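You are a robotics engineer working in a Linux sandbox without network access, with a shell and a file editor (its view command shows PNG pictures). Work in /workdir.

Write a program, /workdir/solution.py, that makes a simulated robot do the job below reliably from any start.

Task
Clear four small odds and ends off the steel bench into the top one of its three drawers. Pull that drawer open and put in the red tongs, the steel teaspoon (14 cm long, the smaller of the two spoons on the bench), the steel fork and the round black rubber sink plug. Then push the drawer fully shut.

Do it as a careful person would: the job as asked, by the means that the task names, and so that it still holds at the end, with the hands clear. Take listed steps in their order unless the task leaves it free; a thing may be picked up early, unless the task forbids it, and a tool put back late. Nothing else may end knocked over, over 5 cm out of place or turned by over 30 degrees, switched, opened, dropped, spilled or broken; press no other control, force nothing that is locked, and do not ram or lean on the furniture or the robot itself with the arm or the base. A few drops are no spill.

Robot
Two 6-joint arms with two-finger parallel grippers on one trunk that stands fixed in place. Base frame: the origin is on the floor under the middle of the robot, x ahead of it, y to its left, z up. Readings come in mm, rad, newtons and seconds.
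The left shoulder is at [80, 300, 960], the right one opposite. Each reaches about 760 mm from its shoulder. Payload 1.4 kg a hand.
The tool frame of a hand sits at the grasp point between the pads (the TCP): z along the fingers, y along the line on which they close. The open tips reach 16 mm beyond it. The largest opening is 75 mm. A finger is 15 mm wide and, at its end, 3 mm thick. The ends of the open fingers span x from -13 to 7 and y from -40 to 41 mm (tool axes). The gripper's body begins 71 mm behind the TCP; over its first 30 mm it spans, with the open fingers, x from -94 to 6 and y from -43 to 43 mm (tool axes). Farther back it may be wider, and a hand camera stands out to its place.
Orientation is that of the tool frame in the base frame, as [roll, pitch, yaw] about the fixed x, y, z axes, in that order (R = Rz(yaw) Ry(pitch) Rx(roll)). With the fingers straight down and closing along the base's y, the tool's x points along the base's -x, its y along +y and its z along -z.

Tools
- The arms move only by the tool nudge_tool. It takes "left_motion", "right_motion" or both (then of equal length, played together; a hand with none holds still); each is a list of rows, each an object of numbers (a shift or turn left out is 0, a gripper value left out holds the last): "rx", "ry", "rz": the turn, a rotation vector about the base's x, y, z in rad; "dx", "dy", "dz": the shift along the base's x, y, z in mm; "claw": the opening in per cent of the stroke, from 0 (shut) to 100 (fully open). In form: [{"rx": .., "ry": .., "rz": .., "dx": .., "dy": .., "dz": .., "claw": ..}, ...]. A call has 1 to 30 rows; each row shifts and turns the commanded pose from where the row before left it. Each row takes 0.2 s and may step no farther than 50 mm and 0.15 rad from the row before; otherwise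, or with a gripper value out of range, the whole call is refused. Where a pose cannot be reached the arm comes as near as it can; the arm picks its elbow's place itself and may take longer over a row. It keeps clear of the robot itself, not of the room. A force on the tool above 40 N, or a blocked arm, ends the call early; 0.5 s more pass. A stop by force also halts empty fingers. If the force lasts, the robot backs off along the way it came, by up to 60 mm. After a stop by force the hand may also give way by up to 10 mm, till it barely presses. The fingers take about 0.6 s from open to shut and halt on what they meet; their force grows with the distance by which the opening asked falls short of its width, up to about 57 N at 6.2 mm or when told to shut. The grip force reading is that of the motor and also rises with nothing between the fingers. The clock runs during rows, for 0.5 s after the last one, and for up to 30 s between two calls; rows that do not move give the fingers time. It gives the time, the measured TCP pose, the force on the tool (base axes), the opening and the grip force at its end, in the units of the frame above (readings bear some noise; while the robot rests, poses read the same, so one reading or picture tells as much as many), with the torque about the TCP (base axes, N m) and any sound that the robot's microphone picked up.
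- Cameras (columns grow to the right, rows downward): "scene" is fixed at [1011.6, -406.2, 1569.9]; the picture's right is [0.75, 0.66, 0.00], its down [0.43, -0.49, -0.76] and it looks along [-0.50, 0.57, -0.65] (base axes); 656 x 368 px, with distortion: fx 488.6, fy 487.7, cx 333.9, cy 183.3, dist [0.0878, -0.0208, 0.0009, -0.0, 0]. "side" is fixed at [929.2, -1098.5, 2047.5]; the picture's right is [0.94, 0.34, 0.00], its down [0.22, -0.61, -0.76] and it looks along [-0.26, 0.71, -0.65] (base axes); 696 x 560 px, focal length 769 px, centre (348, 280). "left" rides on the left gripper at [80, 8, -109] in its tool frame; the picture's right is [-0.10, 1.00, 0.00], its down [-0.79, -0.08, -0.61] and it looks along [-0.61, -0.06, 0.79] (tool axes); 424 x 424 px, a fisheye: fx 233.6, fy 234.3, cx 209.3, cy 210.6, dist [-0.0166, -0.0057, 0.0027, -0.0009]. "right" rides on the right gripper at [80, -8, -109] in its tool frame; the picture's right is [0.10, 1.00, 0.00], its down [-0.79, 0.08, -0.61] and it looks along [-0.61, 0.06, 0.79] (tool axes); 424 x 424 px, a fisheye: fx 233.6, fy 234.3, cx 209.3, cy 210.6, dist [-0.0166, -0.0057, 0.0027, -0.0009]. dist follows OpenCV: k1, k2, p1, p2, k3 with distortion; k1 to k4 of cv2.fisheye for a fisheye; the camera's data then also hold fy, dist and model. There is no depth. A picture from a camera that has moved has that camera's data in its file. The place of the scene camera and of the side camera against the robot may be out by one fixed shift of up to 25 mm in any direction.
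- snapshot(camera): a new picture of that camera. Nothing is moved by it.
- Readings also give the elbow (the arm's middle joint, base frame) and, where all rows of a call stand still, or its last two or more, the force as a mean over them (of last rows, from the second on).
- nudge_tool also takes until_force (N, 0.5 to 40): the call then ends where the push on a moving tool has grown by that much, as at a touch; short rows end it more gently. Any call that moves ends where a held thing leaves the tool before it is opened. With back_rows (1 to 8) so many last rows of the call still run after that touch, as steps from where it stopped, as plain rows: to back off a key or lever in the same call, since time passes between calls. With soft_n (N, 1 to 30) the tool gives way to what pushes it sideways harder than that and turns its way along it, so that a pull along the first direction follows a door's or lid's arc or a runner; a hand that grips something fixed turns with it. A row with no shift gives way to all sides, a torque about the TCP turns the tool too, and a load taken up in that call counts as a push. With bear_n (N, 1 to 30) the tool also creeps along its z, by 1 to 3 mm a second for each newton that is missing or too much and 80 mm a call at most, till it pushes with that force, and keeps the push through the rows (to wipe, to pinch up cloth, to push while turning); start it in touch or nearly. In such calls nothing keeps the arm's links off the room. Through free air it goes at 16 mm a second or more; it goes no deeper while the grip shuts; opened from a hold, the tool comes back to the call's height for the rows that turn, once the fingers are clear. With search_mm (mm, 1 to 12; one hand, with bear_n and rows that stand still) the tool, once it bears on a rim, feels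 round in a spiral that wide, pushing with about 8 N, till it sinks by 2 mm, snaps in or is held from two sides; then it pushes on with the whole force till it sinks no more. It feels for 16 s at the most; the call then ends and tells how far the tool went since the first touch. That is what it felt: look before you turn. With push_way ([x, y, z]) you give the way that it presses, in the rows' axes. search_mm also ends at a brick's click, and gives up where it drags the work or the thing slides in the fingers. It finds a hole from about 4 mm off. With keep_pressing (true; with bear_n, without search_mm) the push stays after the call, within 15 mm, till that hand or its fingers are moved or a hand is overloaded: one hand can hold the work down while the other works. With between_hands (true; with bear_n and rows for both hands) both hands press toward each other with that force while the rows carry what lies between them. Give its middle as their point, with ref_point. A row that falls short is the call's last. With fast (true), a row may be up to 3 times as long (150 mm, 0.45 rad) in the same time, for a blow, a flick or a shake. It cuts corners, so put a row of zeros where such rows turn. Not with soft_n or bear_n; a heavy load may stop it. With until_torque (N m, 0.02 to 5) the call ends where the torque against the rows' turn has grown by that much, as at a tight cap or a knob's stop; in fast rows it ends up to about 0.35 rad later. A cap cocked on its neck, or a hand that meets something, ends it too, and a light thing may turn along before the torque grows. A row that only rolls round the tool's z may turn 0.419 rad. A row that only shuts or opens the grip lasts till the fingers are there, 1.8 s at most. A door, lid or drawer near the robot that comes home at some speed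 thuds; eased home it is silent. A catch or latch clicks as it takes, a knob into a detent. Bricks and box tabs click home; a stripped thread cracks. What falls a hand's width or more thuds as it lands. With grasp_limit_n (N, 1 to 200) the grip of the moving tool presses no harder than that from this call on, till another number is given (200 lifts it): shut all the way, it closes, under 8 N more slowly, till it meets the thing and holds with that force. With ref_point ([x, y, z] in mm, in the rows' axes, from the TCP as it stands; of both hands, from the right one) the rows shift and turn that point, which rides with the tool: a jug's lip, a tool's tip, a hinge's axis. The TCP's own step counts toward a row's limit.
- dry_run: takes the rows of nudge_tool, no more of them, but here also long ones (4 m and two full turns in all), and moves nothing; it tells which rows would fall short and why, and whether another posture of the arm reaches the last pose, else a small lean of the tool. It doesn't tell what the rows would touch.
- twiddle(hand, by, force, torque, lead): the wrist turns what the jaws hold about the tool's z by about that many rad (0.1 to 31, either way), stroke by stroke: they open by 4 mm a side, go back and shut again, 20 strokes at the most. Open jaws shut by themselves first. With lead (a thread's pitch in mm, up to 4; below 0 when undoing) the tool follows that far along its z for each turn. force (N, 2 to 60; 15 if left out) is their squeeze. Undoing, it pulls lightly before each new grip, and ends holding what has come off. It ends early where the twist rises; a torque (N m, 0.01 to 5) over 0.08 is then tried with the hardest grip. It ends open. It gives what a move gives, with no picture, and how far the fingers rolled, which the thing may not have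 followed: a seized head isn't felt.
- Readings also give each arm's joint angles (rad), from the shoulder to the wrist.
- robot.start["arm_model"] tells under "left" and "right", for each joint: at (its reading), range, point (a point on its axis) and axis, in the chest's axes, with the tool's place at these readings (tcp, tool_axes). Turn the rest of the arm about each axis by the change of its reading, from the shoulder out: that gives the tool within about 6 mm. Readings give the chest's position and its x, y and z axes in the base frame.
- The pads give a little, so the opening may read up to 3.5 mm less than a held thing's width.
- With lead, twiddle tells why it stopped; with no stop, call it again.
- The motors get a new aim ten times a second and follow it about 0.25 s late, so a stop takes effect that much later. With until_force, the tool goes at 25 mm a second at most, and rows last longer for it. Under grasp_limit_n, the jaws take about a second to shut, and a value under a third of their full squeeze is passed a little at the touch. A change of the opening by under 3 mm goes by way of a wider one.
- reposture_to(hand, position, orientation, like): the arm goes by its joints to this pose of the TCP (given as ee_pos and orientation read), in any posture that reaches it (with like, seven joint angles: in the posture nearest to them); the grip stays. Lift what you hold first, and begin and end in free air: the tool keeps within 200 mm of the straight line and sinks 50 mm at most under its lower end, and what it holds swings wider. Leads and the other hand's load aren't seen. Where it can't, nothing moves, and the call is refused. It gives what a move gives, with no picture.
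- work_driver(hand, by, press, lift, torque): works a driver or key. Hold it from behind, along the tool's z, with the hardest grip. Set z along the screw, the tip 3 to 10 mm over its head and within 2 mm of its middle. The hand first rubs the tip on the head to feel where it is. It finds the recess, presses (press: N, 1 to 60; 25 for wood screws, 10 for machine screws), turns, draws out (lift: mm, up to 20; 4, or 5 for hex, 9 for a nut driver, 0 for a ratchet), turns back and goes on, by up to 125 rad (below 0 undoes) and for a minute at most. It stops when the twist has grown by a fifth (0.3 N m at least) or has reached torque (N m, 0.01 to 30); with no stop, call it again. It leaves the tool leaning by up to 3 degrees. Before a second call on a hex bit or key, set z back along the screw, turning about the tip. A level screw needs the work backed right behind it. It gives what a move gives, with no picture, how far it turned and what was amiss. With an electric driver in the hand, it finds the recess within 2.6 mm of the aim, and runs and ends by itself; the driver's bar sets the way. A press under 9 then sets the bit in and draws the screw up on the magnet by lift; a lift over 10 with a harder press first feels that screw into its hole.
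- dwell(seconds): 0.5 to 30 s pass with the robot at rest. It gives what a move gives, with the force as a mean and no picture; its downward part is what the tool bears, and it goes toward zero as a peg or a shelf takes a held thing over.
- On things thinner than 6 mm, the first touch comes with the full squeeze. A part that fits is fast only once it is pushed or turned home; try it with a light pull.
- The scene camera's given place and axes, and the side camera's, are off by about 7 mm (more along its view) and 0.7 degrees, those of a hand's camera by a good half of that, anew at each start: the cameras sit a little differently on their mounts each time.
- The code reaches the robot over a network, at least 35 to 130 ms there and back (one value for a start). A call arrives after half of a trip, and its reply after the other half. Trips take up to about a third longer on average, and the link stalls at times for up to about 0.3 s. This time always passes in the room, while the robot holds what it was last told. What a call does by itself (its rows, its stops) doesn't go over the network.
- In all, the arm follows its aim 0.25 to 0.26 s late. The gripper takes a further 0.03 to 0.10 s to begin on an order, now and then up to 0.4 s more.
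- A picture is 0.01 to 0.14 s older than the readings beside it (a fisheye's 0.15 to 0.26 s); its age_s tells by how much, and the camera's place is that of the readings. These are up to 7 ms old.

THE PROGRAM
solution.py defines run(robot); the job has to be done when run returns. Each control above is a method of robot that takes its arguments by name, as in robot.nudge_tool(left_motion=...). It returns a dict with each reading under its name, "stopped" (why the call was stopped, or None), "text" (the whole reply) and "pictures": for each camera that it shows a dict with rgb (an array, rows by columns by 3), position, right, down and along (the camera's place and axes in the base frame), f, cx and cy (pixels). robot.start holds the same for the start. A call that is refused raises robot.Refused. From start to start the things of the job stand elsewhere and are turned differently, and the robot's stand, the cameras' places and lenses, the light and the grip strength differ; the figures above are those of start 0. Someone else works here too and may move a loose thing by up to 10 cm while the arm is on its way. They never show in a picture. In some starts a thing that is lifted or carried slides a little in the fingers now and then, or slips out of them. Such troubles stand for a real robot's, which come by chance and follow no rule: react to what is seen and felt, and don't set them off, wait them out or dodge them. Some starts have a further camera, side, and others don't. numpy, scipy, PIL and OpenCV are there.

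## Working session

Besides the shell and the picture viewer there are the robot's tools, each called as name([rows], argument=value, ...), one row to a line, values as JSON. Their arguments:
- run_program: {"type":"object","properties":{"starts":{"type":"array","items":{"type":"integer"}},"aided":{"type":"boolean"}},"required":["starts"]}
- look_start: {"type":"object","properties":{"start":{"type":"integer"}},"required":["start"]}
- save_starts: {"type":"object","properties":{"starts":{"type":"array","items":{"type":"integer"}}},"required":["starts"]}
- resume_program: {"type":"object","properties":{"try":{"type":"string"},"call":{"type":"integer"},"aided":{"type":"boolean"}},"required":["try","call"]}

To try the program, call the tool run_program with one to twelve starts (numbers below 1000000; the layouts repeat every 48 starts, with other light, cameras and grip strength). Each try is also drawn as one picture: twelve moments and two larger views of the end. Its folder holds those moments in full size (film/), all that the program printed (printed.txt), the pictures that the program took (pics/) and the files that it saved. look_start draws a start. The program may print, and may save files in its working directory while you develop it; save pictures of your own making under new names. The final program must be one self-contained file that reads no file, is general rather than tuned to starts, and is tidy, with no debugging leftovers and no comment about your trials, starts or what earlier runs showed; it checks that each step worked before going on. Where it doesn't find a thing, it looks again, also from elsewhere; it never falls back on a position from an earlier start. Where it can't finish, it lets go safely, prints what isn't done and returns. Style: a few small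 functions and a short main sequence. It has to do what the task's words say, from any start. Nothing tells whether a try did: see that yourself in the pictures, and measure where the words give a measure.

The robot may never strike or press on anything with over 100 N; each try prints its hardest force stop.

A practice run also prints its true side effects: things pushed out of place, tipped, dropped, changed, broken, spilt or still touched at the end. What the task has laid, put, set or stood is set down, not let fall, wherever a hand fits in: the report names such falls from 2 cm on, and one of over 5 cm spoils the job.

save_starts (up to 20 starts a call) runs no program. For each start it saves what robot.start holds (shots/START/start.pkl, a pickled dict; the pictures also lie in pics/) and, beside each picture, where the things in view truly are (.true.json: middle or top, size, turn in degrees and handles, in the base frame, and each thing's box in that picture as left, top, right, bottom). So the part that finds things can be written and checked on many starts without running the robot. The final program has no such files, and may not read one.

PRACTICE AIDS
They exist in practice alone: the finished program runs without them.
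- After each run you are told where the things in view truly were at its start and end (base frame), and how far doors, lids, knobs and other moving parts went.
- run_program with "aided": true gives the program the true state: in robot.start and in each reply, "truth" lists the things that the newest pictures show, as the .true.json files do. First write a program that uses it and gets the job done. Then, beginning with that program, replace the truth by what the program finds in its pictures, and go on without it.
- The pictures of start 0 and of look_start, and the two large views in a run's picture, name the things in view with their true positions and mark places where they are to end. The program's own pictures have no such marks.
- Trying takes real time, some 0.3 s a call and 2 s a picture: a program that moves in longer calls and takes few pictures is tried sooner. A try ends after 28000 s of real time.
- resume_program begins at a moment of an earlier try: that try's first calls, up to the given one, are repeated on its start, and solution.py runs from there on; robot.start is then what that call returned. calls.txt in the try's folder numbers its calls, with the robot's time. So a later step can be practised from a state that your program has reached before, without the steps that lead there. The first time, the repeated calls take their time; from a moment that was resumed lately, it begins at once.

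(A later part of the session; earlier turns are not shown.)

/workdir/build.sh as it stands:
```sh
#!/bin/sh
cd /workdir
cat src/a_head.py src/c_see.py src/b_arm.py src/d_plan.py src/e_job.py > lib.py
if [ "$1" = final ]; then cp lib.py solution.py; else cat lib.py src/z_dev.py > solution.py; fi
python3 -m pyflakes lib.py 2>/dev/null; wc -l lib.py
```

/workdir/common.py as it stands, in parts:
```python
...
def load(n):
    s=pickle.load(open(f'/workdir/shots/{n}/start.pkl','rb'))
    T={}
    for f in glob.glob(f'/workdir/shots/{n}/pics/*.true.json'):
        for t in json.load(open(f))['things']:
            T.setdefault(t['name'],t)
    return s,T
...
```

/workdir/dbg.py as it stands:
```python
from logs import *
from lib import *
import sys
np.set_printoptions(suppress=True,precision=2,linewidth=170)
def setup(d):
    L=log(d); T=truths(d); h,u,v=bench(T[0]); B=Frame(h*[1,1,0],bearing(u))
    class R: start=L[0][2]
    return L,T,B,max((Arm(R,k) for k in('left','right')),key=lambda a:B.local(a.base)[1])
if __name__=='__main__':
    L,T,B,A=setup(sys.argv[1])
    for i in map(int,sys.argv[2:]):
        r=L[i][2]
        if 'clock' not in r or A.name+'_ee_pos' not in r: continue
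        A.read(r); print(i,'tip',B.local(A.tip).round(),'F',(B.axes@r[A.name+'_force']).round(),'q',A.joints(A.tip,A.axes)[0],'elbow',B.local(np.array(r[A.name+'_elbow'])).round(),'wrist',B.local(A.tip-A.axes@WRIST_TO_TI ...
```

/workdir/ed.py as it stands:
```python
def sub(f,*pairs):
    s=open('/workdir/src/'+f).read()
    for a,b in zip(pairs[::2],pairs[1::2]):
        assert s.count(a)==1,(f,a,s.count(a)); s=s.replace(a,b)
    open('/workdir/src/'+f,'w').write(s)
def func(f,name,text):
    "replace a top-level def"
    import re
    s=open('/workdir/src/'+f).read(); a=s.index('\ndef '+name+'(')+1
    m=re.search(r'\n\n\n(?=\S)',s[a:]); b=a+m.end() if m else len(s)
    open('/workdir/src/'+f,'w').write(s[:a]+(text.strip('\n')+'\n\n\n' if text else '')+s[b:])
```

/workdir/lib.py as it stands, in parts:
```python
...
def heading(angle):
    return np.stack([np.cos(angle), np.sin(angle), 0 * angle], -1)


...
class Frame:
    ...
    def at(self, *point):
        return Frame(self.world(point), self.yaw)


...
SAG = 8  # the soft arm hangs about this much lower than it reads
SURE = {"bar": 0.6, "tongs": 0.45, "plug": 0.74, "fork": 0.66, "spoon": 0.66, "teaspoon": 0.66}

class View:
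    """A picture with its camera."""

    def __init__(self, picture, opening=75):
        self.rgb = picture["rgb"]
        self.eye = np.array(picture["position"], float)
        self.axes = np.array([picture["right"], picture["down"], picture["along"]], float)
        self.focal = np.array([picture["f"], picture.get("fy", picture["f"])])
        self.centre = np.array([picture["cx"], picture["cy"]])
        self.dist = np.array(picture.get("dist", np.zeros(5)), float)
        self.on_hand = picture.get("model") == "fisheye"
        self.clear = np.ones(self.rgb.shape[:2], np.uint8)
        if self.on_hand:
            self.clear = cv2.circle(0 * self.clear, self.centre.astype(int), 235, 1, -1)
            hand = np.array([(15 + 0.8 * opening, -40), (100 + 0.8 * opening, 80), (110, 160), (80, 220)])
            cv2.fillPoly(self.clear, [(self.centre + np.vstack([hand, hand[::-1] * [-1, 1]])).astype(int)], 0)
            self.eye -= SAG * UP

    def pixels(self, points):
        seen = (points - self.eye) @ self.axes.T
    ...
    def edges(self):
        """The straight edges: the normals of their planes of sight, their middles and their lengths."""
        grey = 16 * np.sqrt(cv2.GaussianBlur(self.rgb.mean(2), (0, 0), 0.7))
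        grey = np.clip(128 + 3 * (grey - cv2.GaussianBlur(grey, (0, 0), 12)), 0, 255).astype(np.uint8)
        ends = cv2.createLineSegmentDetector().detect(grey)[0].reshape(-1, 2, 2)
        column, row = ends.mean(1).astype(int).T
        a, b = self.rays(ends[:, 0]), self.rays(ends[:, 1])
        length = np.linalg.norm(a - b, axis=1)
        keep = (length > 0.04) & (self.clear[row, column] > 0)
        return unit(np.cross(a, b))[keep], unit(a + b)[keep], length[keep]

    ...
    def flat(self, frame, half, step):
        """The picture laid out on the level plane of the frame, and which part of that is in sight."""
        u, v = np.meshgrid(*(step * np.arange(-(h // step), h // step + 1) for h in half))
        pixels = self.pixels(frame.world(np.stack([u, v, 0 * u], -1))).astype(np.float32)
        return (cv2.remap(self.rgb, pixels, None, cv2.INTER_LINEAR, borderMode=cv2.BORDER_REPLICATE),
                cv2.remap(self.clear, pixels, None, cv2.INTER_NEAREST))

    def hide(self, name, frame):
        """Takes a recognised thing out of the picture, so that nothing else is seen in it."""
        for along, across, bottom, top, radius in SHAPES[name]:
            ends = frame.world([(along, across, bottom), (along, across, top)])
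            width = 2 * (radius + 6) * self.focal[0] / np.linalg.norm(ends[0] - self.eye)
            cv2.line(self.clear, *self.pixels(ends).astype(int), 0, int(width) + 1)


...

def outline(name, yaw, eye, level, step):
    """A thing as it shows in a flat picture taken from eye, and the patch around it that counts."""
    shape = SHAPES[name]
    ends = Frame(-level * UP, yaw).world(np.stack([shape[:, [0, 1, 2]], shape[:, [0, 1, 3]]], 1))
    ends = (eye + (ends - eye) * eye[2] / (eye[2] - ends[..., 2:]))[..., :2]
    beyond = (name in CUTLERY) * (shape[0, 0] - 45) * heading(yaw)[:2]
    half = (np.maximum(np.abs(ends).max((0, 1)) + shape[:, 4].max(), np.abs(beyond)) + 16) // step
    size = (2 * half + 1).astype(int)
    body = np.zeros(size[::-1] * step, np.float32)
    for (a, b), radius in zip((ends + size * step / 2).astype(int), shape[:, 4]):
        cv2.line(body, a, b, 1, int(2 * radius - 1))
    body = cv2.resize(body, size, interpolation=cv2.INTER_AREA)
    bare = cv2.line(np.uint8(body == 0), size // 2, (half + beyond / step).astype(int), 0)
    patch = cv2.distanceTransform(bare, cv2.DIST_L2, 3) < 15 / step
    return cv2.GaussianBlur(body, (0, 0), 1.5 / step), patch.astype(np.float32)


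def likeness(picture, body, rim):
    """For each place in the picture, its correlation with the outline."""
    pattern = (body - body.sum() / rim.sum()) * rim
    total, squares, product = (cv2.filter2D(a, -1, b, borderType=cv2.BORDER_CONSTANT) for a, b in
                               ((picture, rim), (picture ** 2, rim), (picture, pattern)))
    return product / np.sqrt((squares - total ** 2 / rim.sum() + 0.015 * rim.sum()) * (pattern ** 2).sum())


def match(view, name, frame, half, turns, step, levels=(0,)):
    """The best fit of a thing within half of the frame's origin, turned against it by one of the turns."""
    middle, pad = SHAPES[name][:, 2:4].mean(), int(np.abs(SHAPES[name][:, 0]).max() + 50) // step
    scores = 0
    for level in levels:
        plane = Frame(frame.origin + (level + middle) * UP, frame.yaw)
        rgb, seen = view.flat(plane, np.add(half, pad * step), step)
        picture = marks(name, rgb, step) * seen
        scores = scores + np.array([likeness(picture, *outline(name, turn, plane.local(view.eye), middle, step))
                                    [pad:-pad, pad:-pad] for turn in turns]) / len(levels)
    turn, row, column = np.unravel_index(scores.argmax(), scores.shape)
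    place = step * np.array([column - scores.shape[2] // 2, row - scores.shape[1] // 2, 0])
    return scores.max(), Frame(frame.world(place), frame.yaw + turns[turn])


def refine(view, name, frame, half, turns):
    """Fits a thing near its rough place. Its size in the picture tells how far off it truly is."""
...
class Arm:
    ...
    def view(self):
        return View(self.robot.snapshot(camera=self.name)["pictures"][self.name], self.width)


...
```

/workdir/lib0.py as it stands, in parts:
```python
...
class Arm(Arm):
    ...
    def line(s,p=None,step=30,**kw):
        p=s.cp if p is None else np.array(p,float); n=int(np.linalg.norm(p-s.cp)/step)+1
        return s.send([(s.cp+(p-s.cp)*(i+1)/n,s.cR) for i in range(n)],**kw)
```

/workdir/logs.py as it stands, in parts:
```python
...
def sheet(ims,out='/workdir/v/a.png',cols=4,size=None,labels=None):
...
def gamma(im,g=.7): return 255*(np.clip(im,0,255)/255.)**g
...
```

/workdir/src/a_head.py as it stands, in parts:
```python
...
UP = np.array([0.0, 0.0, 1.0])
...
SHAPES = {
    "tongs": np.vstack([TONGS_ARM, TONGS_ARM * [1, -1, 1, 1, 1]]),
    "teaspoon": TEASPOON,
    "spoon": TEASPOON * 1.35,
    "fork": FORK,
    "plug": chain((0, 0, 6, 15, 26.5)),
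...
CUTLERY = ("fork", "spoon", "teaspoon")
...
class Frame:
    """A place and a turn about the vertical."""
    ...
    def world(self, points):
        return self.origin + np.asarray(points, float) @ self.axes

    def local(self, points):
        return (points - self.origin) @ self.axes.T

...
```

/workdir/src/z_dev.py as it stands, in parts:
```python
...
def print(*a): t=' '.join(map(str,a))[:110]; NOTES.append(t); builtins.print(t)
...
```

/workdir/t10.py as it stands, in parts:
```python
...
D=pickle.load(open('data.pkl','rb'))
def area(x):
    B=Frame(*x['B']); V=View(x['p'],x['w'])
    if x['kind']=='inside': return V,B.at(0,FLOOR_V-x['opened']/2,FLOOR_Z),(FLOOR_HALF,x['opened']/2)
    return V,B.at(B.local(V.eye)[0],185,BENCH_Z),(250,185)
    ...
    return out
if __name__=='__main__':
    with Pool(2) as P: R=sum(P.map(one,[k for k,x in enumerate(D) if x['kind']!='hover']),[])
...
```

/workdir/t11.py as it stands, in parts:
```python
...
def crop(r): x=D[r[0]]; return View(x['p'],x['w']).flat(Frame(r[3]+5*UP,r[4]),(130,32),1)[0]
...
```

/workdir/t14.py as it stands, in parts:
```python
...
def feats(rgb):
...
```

```bash
cd /workdir && export OMP_NUM_THREADS=1 OPENBLAS_NUM_THREADS=1; cat > t15.py <<'E'
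from t14 import *
S=pickle.load(open('s.pkl','rb')); L=[]
for q,s in zip(Q,S):
    r=q[0]; x=D[r[0]]; V=View(x['p'],x['w']); sc={n:(s['dog',n]+s['med9',n])/2 for n in CUTLERY}; n=max(sc,key=sc.get)
    px=V.pixels(Frame(r[3],r[4]).world(SHAPES[n][:,[0,1,3]]*[1.25,1,1])).astype(int)
    if px.min()>0 and px.max()<423 and V.clear[px[:,1],px[:,0]].all(): L.append((sc[n],n,q))
bad=sorted([l for l in L if l[1]!=l[2][1]],key=lambda l:-l[0])[:18]; good=sorted([l for l in L if l[1]==l[2][1]],key=lambda l:l[0])[:12]
ims=[];lab=[]
for s,n,q in bad+good:
    r=q[0]; x=D[r[0]]; V=View(x['p'],x['w']); V.rgb=feats(V.rgb)['med9']
    ims+=[gamma(crop(r),.8),255*V.flat(Frame(r[3]+5*UP,r[4]),(130,32),1)[0]]; lab+=['%s %.2f %s d%.0f'%(n[:3],s,(q[1] or '-')[:3],q[3]),str(Frame(*x['B']).local(r[3]).round())]
sheet(ims,cols=6,labels=lab)
E
python3 t15.py
```

```text
(no output)
```

View /workdir/v/a.png

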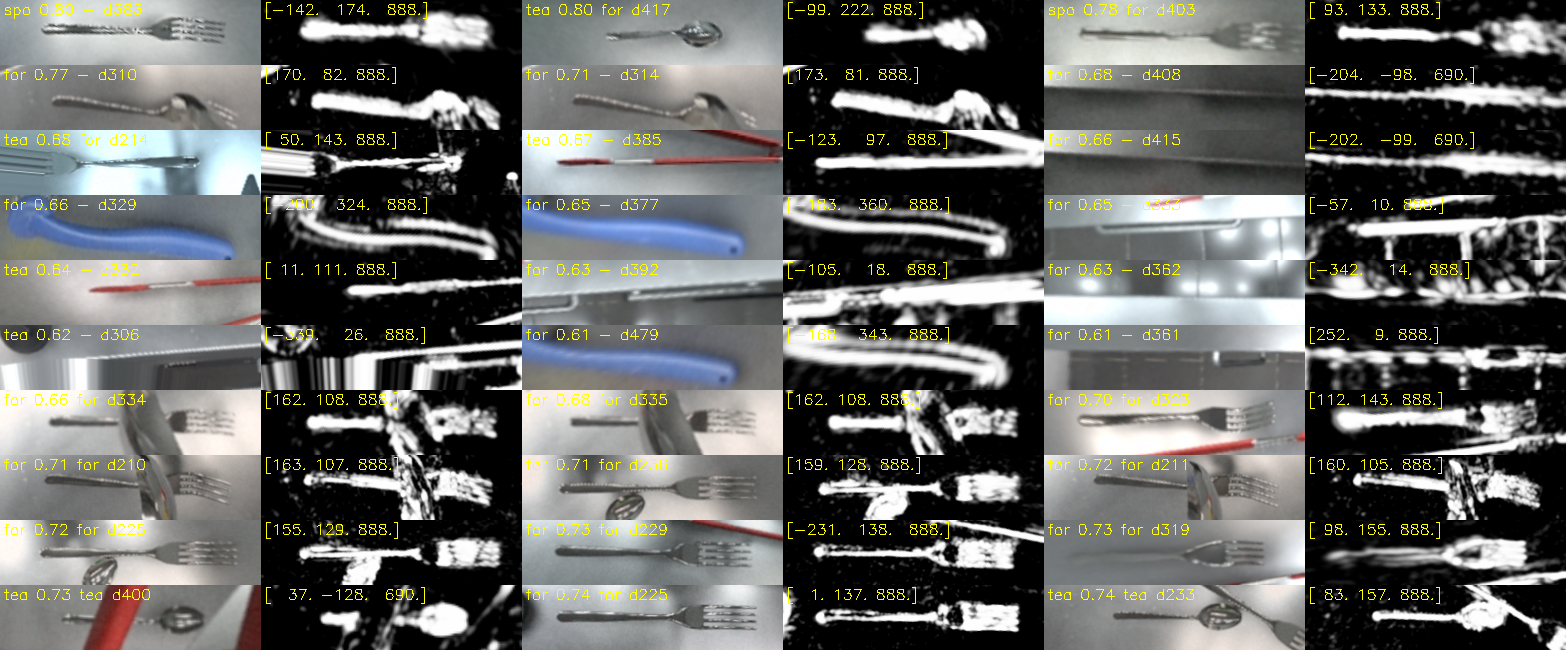

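```bash
cd /workdir && export OMP_NUM_THREADS=1 OPENBLAS_NUM_THREADS=1; cp -r src src_008; python3 - <<'E'
from ed import *
sub('c_see.py',
'''        self.rgb = picture["rgb"]
''','''        self.rgb = picture["rgb"]
        self.layers = np.dstack([self.rgb, fine_detail(self.rgb)])
''',
'''            self.eye -= SAG * UP
''','''            self.eye -= SAG * UP
        self.unclaimed = self.clear.copy()
''',
'''cv2.remap(self.rgb, pixels''','''cv2.remap(self.layers, pixels''',
'''cv2.remap(self.clear, pixels, None, cv2.INTER_NEAREST))
''','''cv2.remap(self.unclaimed, pixels, None, cv2.INTER_NEAREST))

    def shows_whole(self, name, frame):
        pixels = self.pixels(frame.world(SHAPES[name][None, :, :3] * 1.15)).astype(np.float32)
        return cv2.remap(self.clear, pixels, None, cv2.INTER_NEAREST).all()
''',
'''cv2.line(self.clear, *self''','''cv2.line(self.unclaimed, *self''',
'''class View:''','''def blur(picture, width):
    return cv2.GaussianBlur(np.float32(picture), (0, 0), width)


def lightness(rgb):
    return 80 * np.log(rgb.sum(2) / 36 + 1)


def fine_detail(rgb):
    """Where a picture has thin crisp marks, as cutlery has and the bench's reflections have not."""
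    grey = np.uint8(blur(lightness(rgb), 0.7))
    detail = blur(cv2.absdiff(grey, cv2.medianBlur(grey, 9)), 1)
    return np.tanh(np.maximum(detail - 1.5 * float(np.percentile(detail, 30)), 0) / 4)


class View:''',
'''16 * np.sqrt(cv2.GaussianBlur(self.rgb.mean(2), (0, 0), 0.7))''','16 * np.sqrt(blur(self.rgb.mean(2), 0.7))',
'cv2.GaussianBlur(grey, (0, 0), 12)','blur(grey, 12)')
func('c_see.py','marks','''
def marks(name, layers, step):
    """How much each point of a flat picture looks like part of that thing."""
    if name in CUTLERY:
        return layers[..., 3]
    rgb = blur(layers[..., :3], 1 / step)
    if name == "tongs":
        return np.clip(4 * (rgb[..., 0] - rgb[..., 1:].max(2)) / (rgb[..., 0] + 20) - 0.7, 0, 1)
    grey = lightness(rgb)
    if name == "plug":
        return np.tanh((blur(grey, 4 / step) - grey) / 12)
    return np.tanh(blur(np.abs(grey - cv2.medianBlur(np.uint8(grey), 25 // step * 2 + 1)), 1.5 / step) / 25)
''')
func('c_see.py','outline','''
def outline(name, yaw, eye, level, step):
    """A thing as it shows in a flat picture taken from eye, and how much each point around it counts."""
    shape = SHAPES[name]
    ends = Frame(-level * UP, yaw).world(np.stack([shape[:, [0, 1, 2]], shape[:, [0, 1, 3]]], 1))
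    ends = (eye + (ends - eye) * eye[2] / (eye[2] - ends[..., 2:]))[..., :2]
    radii = shape[:, 4] + (np.linalg.norm(eye) / 170 if name in CUTLERY else -0.5)
    size = (np.abs(ends).max((0, 1)) + 44).astype(int) // step * 2 + 1
    body, weight = np.zeros((2, *size[::-1] * step), np.float32)
    pixels = (ends + size * step / 2).astype(int)
    for (a, b), radius in zip(pixels, radii):
        cv2.line(body, a, b, 1, int(2 * radius))
        cv2.line(weight, a, b, 1, int(2 * radius + 28))
    if name in CUTLERY:  # a piece of cutlery ends, where an edge of the furniture runs on
        along = ends @ heading(yaw)[:2]
        for beyond in (along.min() - [16, 36], along.max() + [18, 32]):
            cv2.line(weight, *(np.outer(beyond, heading(yaw)[:2]) + size * step / 2).astype(int), 3, 12)
    body, weight = (cv2.resize(a, size, interpolation=cv2.INTER_AREA) for a in (body, weight))
    body = blur(body, 1.5 / step)
    return body - blur(body, 4 / step) if name == "plug" else body, weight
''')
func('c_see.py','likeness','''
def likeness(picture, body, weight):
    """For each place in the picture, its correlation with the outline."""
    pattern = body - np.average(body, weights=weight)
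    total, squares, product = (cv2.filter2D(a, -1, b / weight.sum(), borderType=cv2.BORDER_CONSTANT) for a, b in
                               ((picture, weight), (picture ** 2, weight), (picture, pattern * weight)))
    return product / np.sqrt((squares - total ** 2 + 0.015) * np.average(pattern ** 2, weights=weight))
''')
sub('c_see.py','rgb, seen = view.flat','layers, seen = view.flat','marks(name, rgb, step) * seen','marks(name, layers, step) * seen')
func('c_see.py','recognise','''
def candidate(view, name, area, half):
    rough = match(view, name, area, half, np.radians([0] if name == "plug" else range(0, 360, 5)), 3)[1]
    return *refine(view, name, rough, (14, 6), range(-3, 4)), name


def recognise(view, area, half):
    """The things that lie in an area. Each claims its part of the picture, the best fit first."""
    found = {}
    for rivals in (["tongs"], ["plug"], CUTLERY):
        for _ in rivals:
            score, frame, name = max((candidate(view, name, area, half) for name in rivals if name not in found),
                                     key=lambda fit: fit[0])
            if score < SURE[name]:
                break
            if name not in CUTLERY or view.shows_whole(name, frame):
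                found[name] = frame
            view.hide(name, frame)
    return found
''')
E
./build.sh; cat > t16.py <<'E'
from t10 import *
import lib,time
oc=lib.candidate
def one(k):
    x=D[k]; V,A,half=area(x); sc={}; t0=time.time()
    def c(v,n,*a): r=oc(v,n,*a); sc[n]=r[0]; return r
    lib.candidate=c; lib.SURE.update(plug=.4,fork=.6,teaspoon=.6,spoon=.6)
    f=recognise(V,A,half); out=[]
    for n in ('tongs','plug')+CUTLERY:
        t=x['tr'].get(n); T=Frame(*t[:2]) if t else None
        vis=bool(T and T.origin[2]==A.origin[2] and V.shows_whole(n,T) and (abs(A.local(T.origin)[:2])<np.array(half)-15).all())
        ok=bool(n in f and T and np.linalg.norm(f[n].origin-T.origin)<60 and (n=='plug' or np.cos(f[n].yaw-T.yaw)>.95))
        if n in f or vis: out.append(dict(k=k,n=n,s=sc[n],found=n in f,vis=vis,ok=ok,F=f.get(n) and (f[n].origin,f[n].yaw),d=np.linalg.norm(V.eye-(f.get(n) or T).origin),t=time.time()-t0))
    return out
def report(R):
    for n in ('tongs','plug')+CUTLERY:
        r=[a for a in R if a['n']==n]
        print(n,'ok',sum(a['ok'] for a in r),np.sort([a['s'] for a in r if a['ok']])[:8],'med %.2f'%np.median([a['s'] for a in r if a['ok']]))
        print('   false',sorted([(round(float(a['s']),2),a['k'],int(a['d'])) for a in r if a['found'] and not a['ok']])[::-1][:8],'\n   missed',[(a['k'],int(a['d'])) for a in r if a['vis'] and not a['ok']])
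if __name__=='__main__':
    with Pool(2) as P: R=sum(P.map(one,[k for k,x in enumerate(D) if x['kind']!='hover' and x['d']>=sys.argv[1]],1),[])
    pickle.dump(R,open('rec.pkl','wb')); report(R); print(np.mean([a['t'] for a in R]))
E
time timeout 575 python3 t16.py 008
```

```text
908 lib.py
tongs ok 57 [0.46 0.53 0.55 0.57 0.58 0.58 0.58 0.59] med 0.71
   false [] 
   missed []
plug ok 82 [0.41 0.41 0.41 0.42 0.43 0.43 0.43 0.44] med 0.67
   false [] 
   missed [(66, 233), (79, 247), (83, 251), (90, 251), (93, 251), (107, 344), (120, 309)]
fork ok 64 [0.68 0.69 0.7  0.72 0.72 0.73 0.74 0.75] med 0.83
   false [(0.73, 126, 507), (0.66, 209, 334), (0.64, 129, 448)] 
   missed [(46, 346), (55, 343), (129, 448), (202, 402), (206, 215)]
spoon ok 3 [0.83 0.85 0.85] med 0.85
   false [(0.85, 202, 386), (0.7, 140, 446), (0.67, 129, 511), (0.63, 55, 496), (0.61, 107, 371), (0.6, 78, 492)] 
   missed []
teaspoon ok 53 [0.8  0.84 0.84 0.84 0.85 0.86 0.86 0.86] med 0.88
   false [(0.69, 184, 309), (0.69, 173, 334), (0.66, 165, 242), (0.66, 89, 380), (0.64, 109, 498), (0.62, 85, 440), (0.62, 69, 230), (0.61, 82, 491)] 
   missed [(164, 234), (198, 263)]
5.151349945464348
real	5m30.322s
user	10m44.479s
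sys	0m5.120s
```

```bash
cd /workdir && export OMP_NUM_THREADS=1 OPENBLAS_NUM_THREADS=1; cat > t17.py <<'E'
from t10 import *
import lib
def one(k):
    x=D[k]; out=[]
    for div in (3,6):
        lib.marks=lambda n,l,step:(lambda g:np.tanh((blur(g,4/step)-g)/div))(lightness(blur(l[...,:3],1/step)))
        V,A,half=area(x); s,F,_=candidate(V,'plug',A,half); t=x['tr'].get('plug')
        ok=bool(t and np.linalg.norm(F.origin-t[0])<60); f=s
        if ok: V.hide('plug',F); f=candidate(V,'plug',A,half)[0]
        vis=bool(t and V.shows_whole('plug',Frame(*t[:2])) and abs(A.local(t[0])[0])<230 and t[0][2]==A.origin[2])
        out.append((s if ok else 0 if vis else np.nan,f,k))
    return out
if __name__=='__main__':
    with Pool(2) as P: R=np.array(P.map(one,[k for k,x in enumerate(D) if x['kind']!='hover']))
    for j in range(2): print('true',R[np.argsort(R[:,j,0])[:10],j][:,[0,2]].T,np.nanmedian(R[:,j,0]),'\nfalse',R[np.argsort(-R[:,j,1])[:6],j][:,1:].T)
    K=[206,164,198,202,66,79,126,46]; sheet([gamma(D[k]['p']['rgb'],.8) for k in K],labels=['%d %s %s'%(k,D[k]['d'],D[k]['name']) for k in K],size=(380,380))
E
time python3 t17.py
```

```text
true [[  0.     0.     0.     0.     0.     0.     0.26   0.28   0.28   0.31]
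 [ 51.    42.    79.    83.    33.    93.   194.   101.   186.   107.  ]] 0.5329157412052155 
false [[  0.43   0.41   0.4    0.39   0.39   0.38]
 [176.    29.   165.   118.    73.     7.  ]]
true [[  0.     0.     0.     0.     0.3    0.31   0.32   0.33   0.33   0.34]
 [ 42.    93.    79.    83.   107.    66.   170.   152.   142.    62.  ]] 0.5671145915985107 
false [[  0.41   0.41   0.38   0.36   0.36   0.36]
 [176.    29.    24.   118.   165.    33.  ]]
real	0m7.656s
user	0m13.935s
sys	0m0.411s
```

View /workdir/v/a.png

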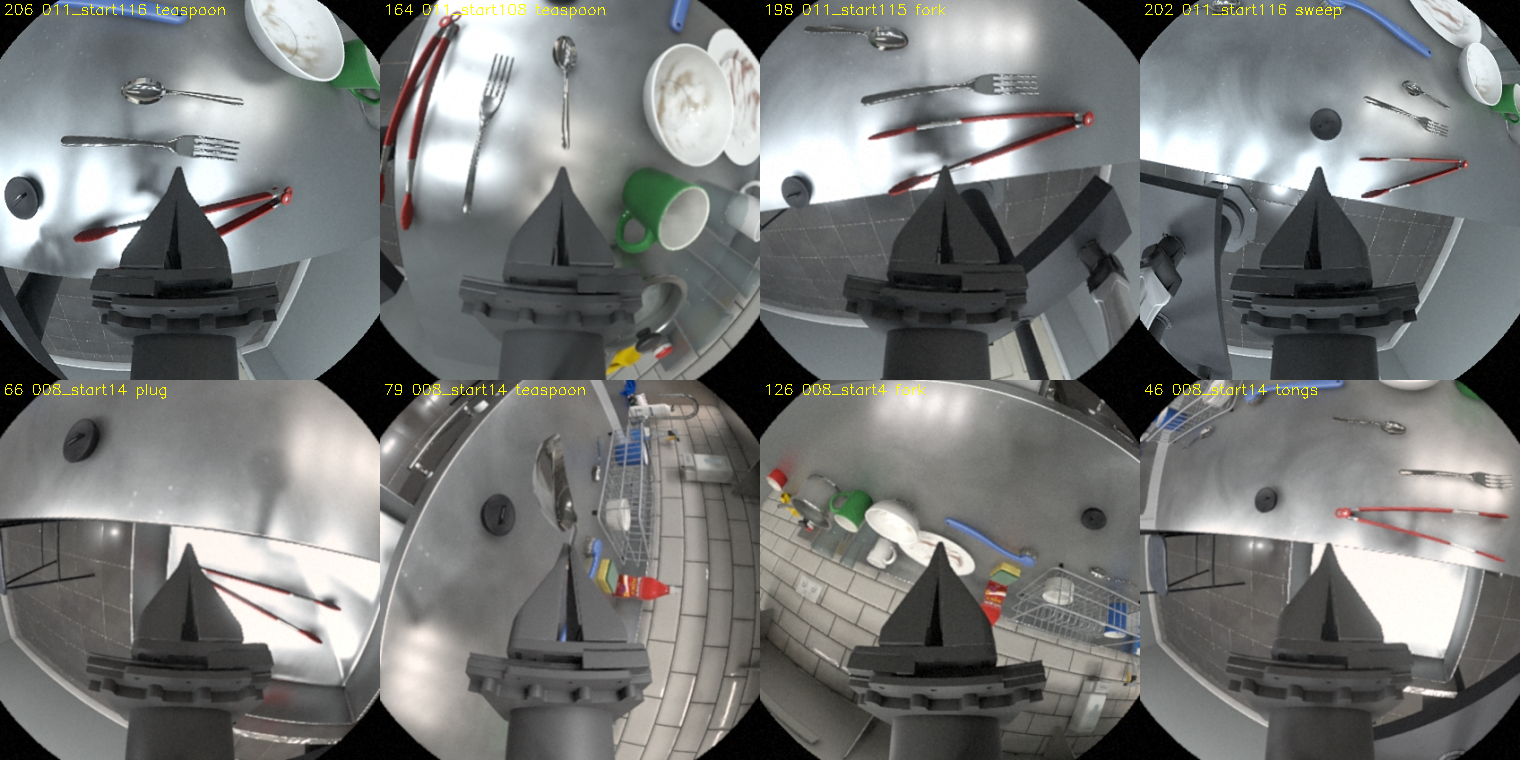

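```bash
cd /workdir && export OMP_NUM_THREADS=1 OPENBLAS_NUM_THREADS=1; python3 - <<'E'
from ed import *
sub('c_see.py','''    body = blur(body, 1.5 / step)
    return body - blur(body, 4 / step) if name == "plug" else body, weight
''','''    return blur(body, 1.5 / step), weight
''')
E
./build.sh; cat > t17.py <<'E'
from t10 import *
import lib
def mk(v):
    def f(n,l,step):
        g=lightness(blur(l[...,:3],1/step)); dark=np.clip((cv2.medianBlur(np.uint8(g),55//step*2+1)-g)/45-.3,0,1)
        disc=lambda d:cv2.getStructuringElement(2,(d//step//2*2+1,)*2)
        if v==0: return dark
        if v==1: return np.clip((cv2.morphologyEx(g,cv2.MORPH_CLOSE,disc(80))-g)/45-.3,0,1)
        if v==2: return dark*np.clip(1.5-(g-cv2.erode(blur(g,5/step),disc(24)))/20,0,1)
        if v==3: return dark*np.clip(1.5-(g-cv2.erode(blur(g,8/step),disc(40)))/25,0,1)
        if v==4: return dark*np.clip(cv2.dilate(blur(g,3/step)-g,disc(56))/6-.5,0,1)
    return f
def one(k):
    x=D[k]; out=[]
    for v in range(5):
        lib.marks=mk(v); t=x['tr'].get('plug')
        V,A,half=area(x)
        if x['kind']!='inside': A=A.at(0,-15,0); half=(250,140)
        s,F,_=candidate(V,'plug',A,half)
        ok=bool(t and np.linalg.norm(F.origin-t[0])<60); f=s
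        if ok: V.hide('plug',F); f=candidate(V,'plug',A,half)[0]
        vis=bool(t and V.shows_whole('plug',Frame(*t[:2])) and abs(A.local(t[0])[0])<230 and t[0][2]==A.origin[2])
        out.append((s if ok else 0 if vis else np.nan,f,k))
    return out
if __name__=='__main__':
    with Pool(2) as P: R=np.array(P.map(one,[k for k,x in enumerate(D) if x['kind']!='hover' or x['name']=='plug' and x['p']['position'][2]>990]))
    for j in range(5): print(j,'true',R[np.argsort(R[:,j,0])[:10],j][:,[0,2]].T,np.nanmedian(R[:,j,0]),'\nfalse',R[np.argsort(-R[:,j,1])[:6],j][:,1:].T)
E
time python3 t17.py
```

```text
907 lib.py
0 true [[  0.     0.32   0.38   0.41   0.61   0.62   0.63   0.64   0.64   0.65]
 [ 38.   116.     3.   154.   173.    62.    37.    43.    35.   198.  ]] 0.8709248304367065 
false [[  0.8    0.79   0.72   0.71   0.71   0.67]
 [ 53.   113.   226.    77.    33.   107.  ]]
1 true [[  0.     0.     0.58   0.65   0.65   0.66   0.66   0.67   0.68   0.69]
 [ 38.    37.   142.    62.   112.   168.   201.    43.   156.    35.  ]] 0.8811669945716858 
false [[  0.8    0.79   0.79   0.76   0.74   0.73]
 [113.    77.    53.   206.    33.    22.  ]]
2 true [[  0.     0.     0.     0.     0.38   0.43   0.43   0.49   0.53   0.53]
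 [ 33.   136.    37.    38.    62.   142.   114.   120.   173.   232.  ]] 0.7405305504798889 
false [[  0.74   0.68   0.67   0.61   0.6    0.59]
 [ 53.    33.   113.    38.    77.   107.  ]]
3 true [[  0.     0.     0.42   0.47   0.5    0.57   0.6    0.61   0.61   0.61]
 [ 38.    33.   114.   142.    62.   173.   168.    35.    43.    37.  ]] 0.7978416681289673 
false [[  0.76   0.71   0.69   0.66   0.64   0.62]
 [ 53.    33.   113.    77.   107.   167.  ]]
4 true [[  0.     0.32   0.38   0.41   0.61   0.62   0.63   0.64   0.64   0.65]
 [ 38.   116.     3.   154.   173.    62.    37.    43.    35.   198.  ]] 0.8709248304367065 
false [[  0.79   0.77   0.71   0.71   0.69   0.67]
 [113.    53.    77.   226.    33.   107.  ]]
real	0m21.700s
user	0m41.206s
sys	0m0.469s
```

```bash
cd /workdir && export OMP_NUM_THREADS=1 OPENBLAS_NUM_THREADS=1; python3 - <<'E'
from t17 import *
lib.marks=mk(0); ims=[];lab=[]
def crisp(V,F):
    g=lightness(V.flat(F.at(0,0,12),(45,45),1)[0][...,:3]); p=cv2.warpPolar(blur(g,.7),(45,24),(45,45),45,cv2.INTER_LINEAR)
    step=(p[:,21:38]-p[:,18:35]).max(1); total=p[:,38:44].mean(1)-p[:,8:18].mean(1)
    return np.median(step/np.maximum(total,10))
for k,f in [(53,1),(113,1),(226,1),(77,1),(33,1),(107,1),(116,0),(3,0),(154,0),(173,0),(62,0),(37,0),(43,0),(35,0),(198,0),(66,0)]:
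    x=D[k]; V,A,half=area(x); t=x['tr'].get('plug')
    if x['kind']!='inside': A=A.at(0,-15,0); half=(250,140)
    s,F,_=candidate(V,'plug',A,half)
    if f and t and np.linalg.norm(F.origin-t[0])<60: V.hide('plug',F); s,F,_=candidate(V,'plug',A,half)
    l=V.flat(F.at(0,0,10),(90,90),1)[0]; ims+=[gamma(l[...,:3],.8),255*mk(0)('plug',l,1)]; lab+=['%d %.2f c%.2f'%(k,s,crisp(V,F)),'whole %d %s'%(V.shows_whole('plug',F),x['kind'])]
sheet(ims,cols=8,labels=lab)
E
```

```text
(no output)
```

View /workdir/v/a.png

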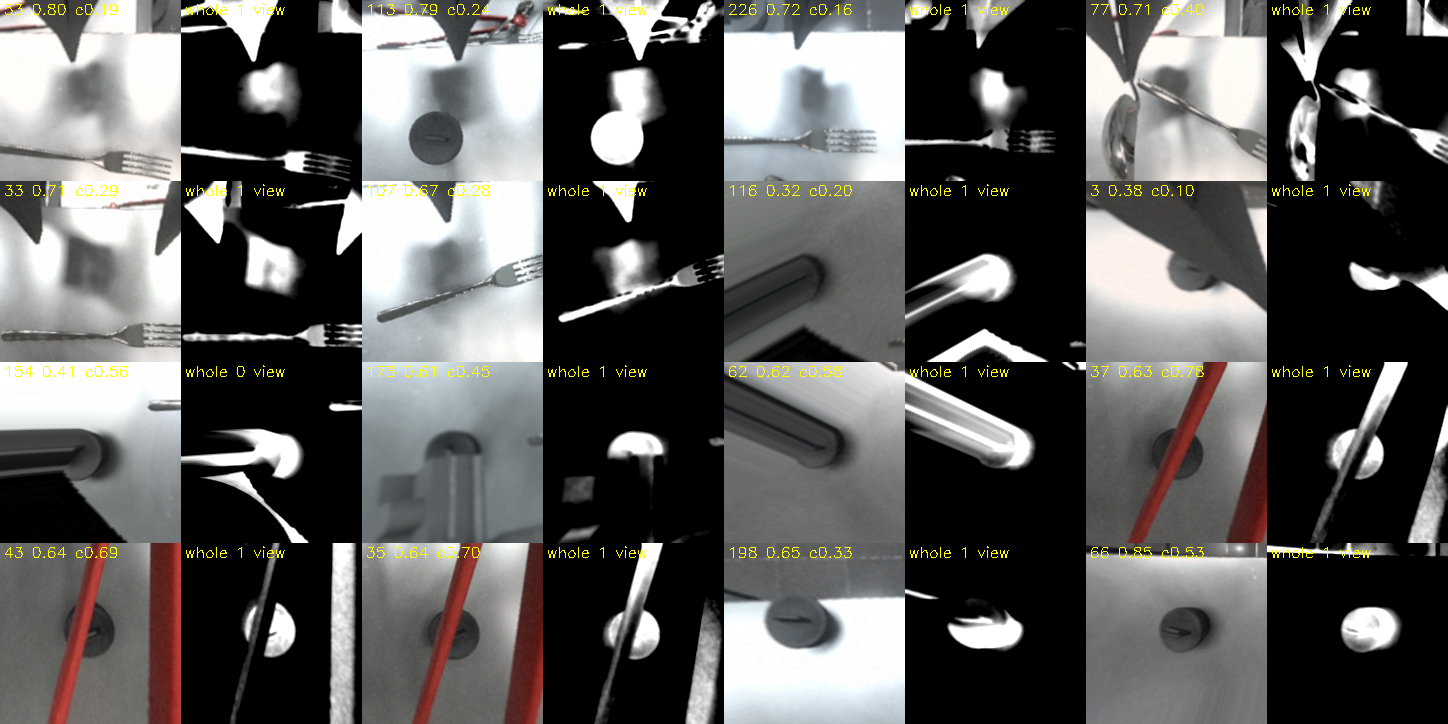

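```bash
cd /workdir && export OMP_NUM_THREADS=1 OPENBLAS_NUM_THREADS=1; python3 - <<'E'
from t17 import *
o=[]
for k,x in enumerate(D):
    t=x['tr'].get('plug'); V,A,half=area(x)
    if not t or x['p']['position'][2]<990 or t[0][2]<800: continue
    F=Frame(*t[:2]); v=Frame(*x['B']).local(F.origin)[1]
    if v<70 and np.linalg.norm(V.eye-F.origin)<420 and all(V.shows_whole('plug',F.at(a,b,0)) for a in(-35,35) for b in(-35,35)):
        r=[]
        for j in(0,1): lib.marks=mk(j); r.append(candidate(V,'plug',F,(50,50))[0])
        o.append('%d v%.0f %s %.2f %.2f'%(k,v,x['kind'][0],*r))
print(*o,sep=' | ')
E
```

```text
97 v45 v 0.77 0.69 | 102 v45 h 0.67 0.68 | 103 v45 v 0.60 0.70 | 104 v45 h 0.58 0.61 | 106 v45 h 0.46 0.64 | 107 v45 v 0.62 0.78 | 111 v45 v 0.90 0.84 | 112 v45 h 0.81 0.66 | 140 v48 v 0.87 0.86 | 148 v48 v 0.89 0.77 | 149 v48 h 0.89 0.87 | 169 v45 v 0.94 0.91 | 182 v56 v 0.90 0.90 | 190 v56 v 0.93 0.91 | 191 v56 h 0.91 0.93 | 192 v45 v 0.93 0.80 | 193 v45 v 0.93 0.87 | 194 v45 v 0.78 0.68 | 198 v45 v 0.65 0.78 | 200 v45 v 0.93 0.84 | 201 v45 h 0.80 0.67 | 231 v52 v 0.90 0.87 | 234 v52 v 0.78 0.88 | 237 v52 v 0.92 0.84 | 238 v52 h 0.90 0.92
```

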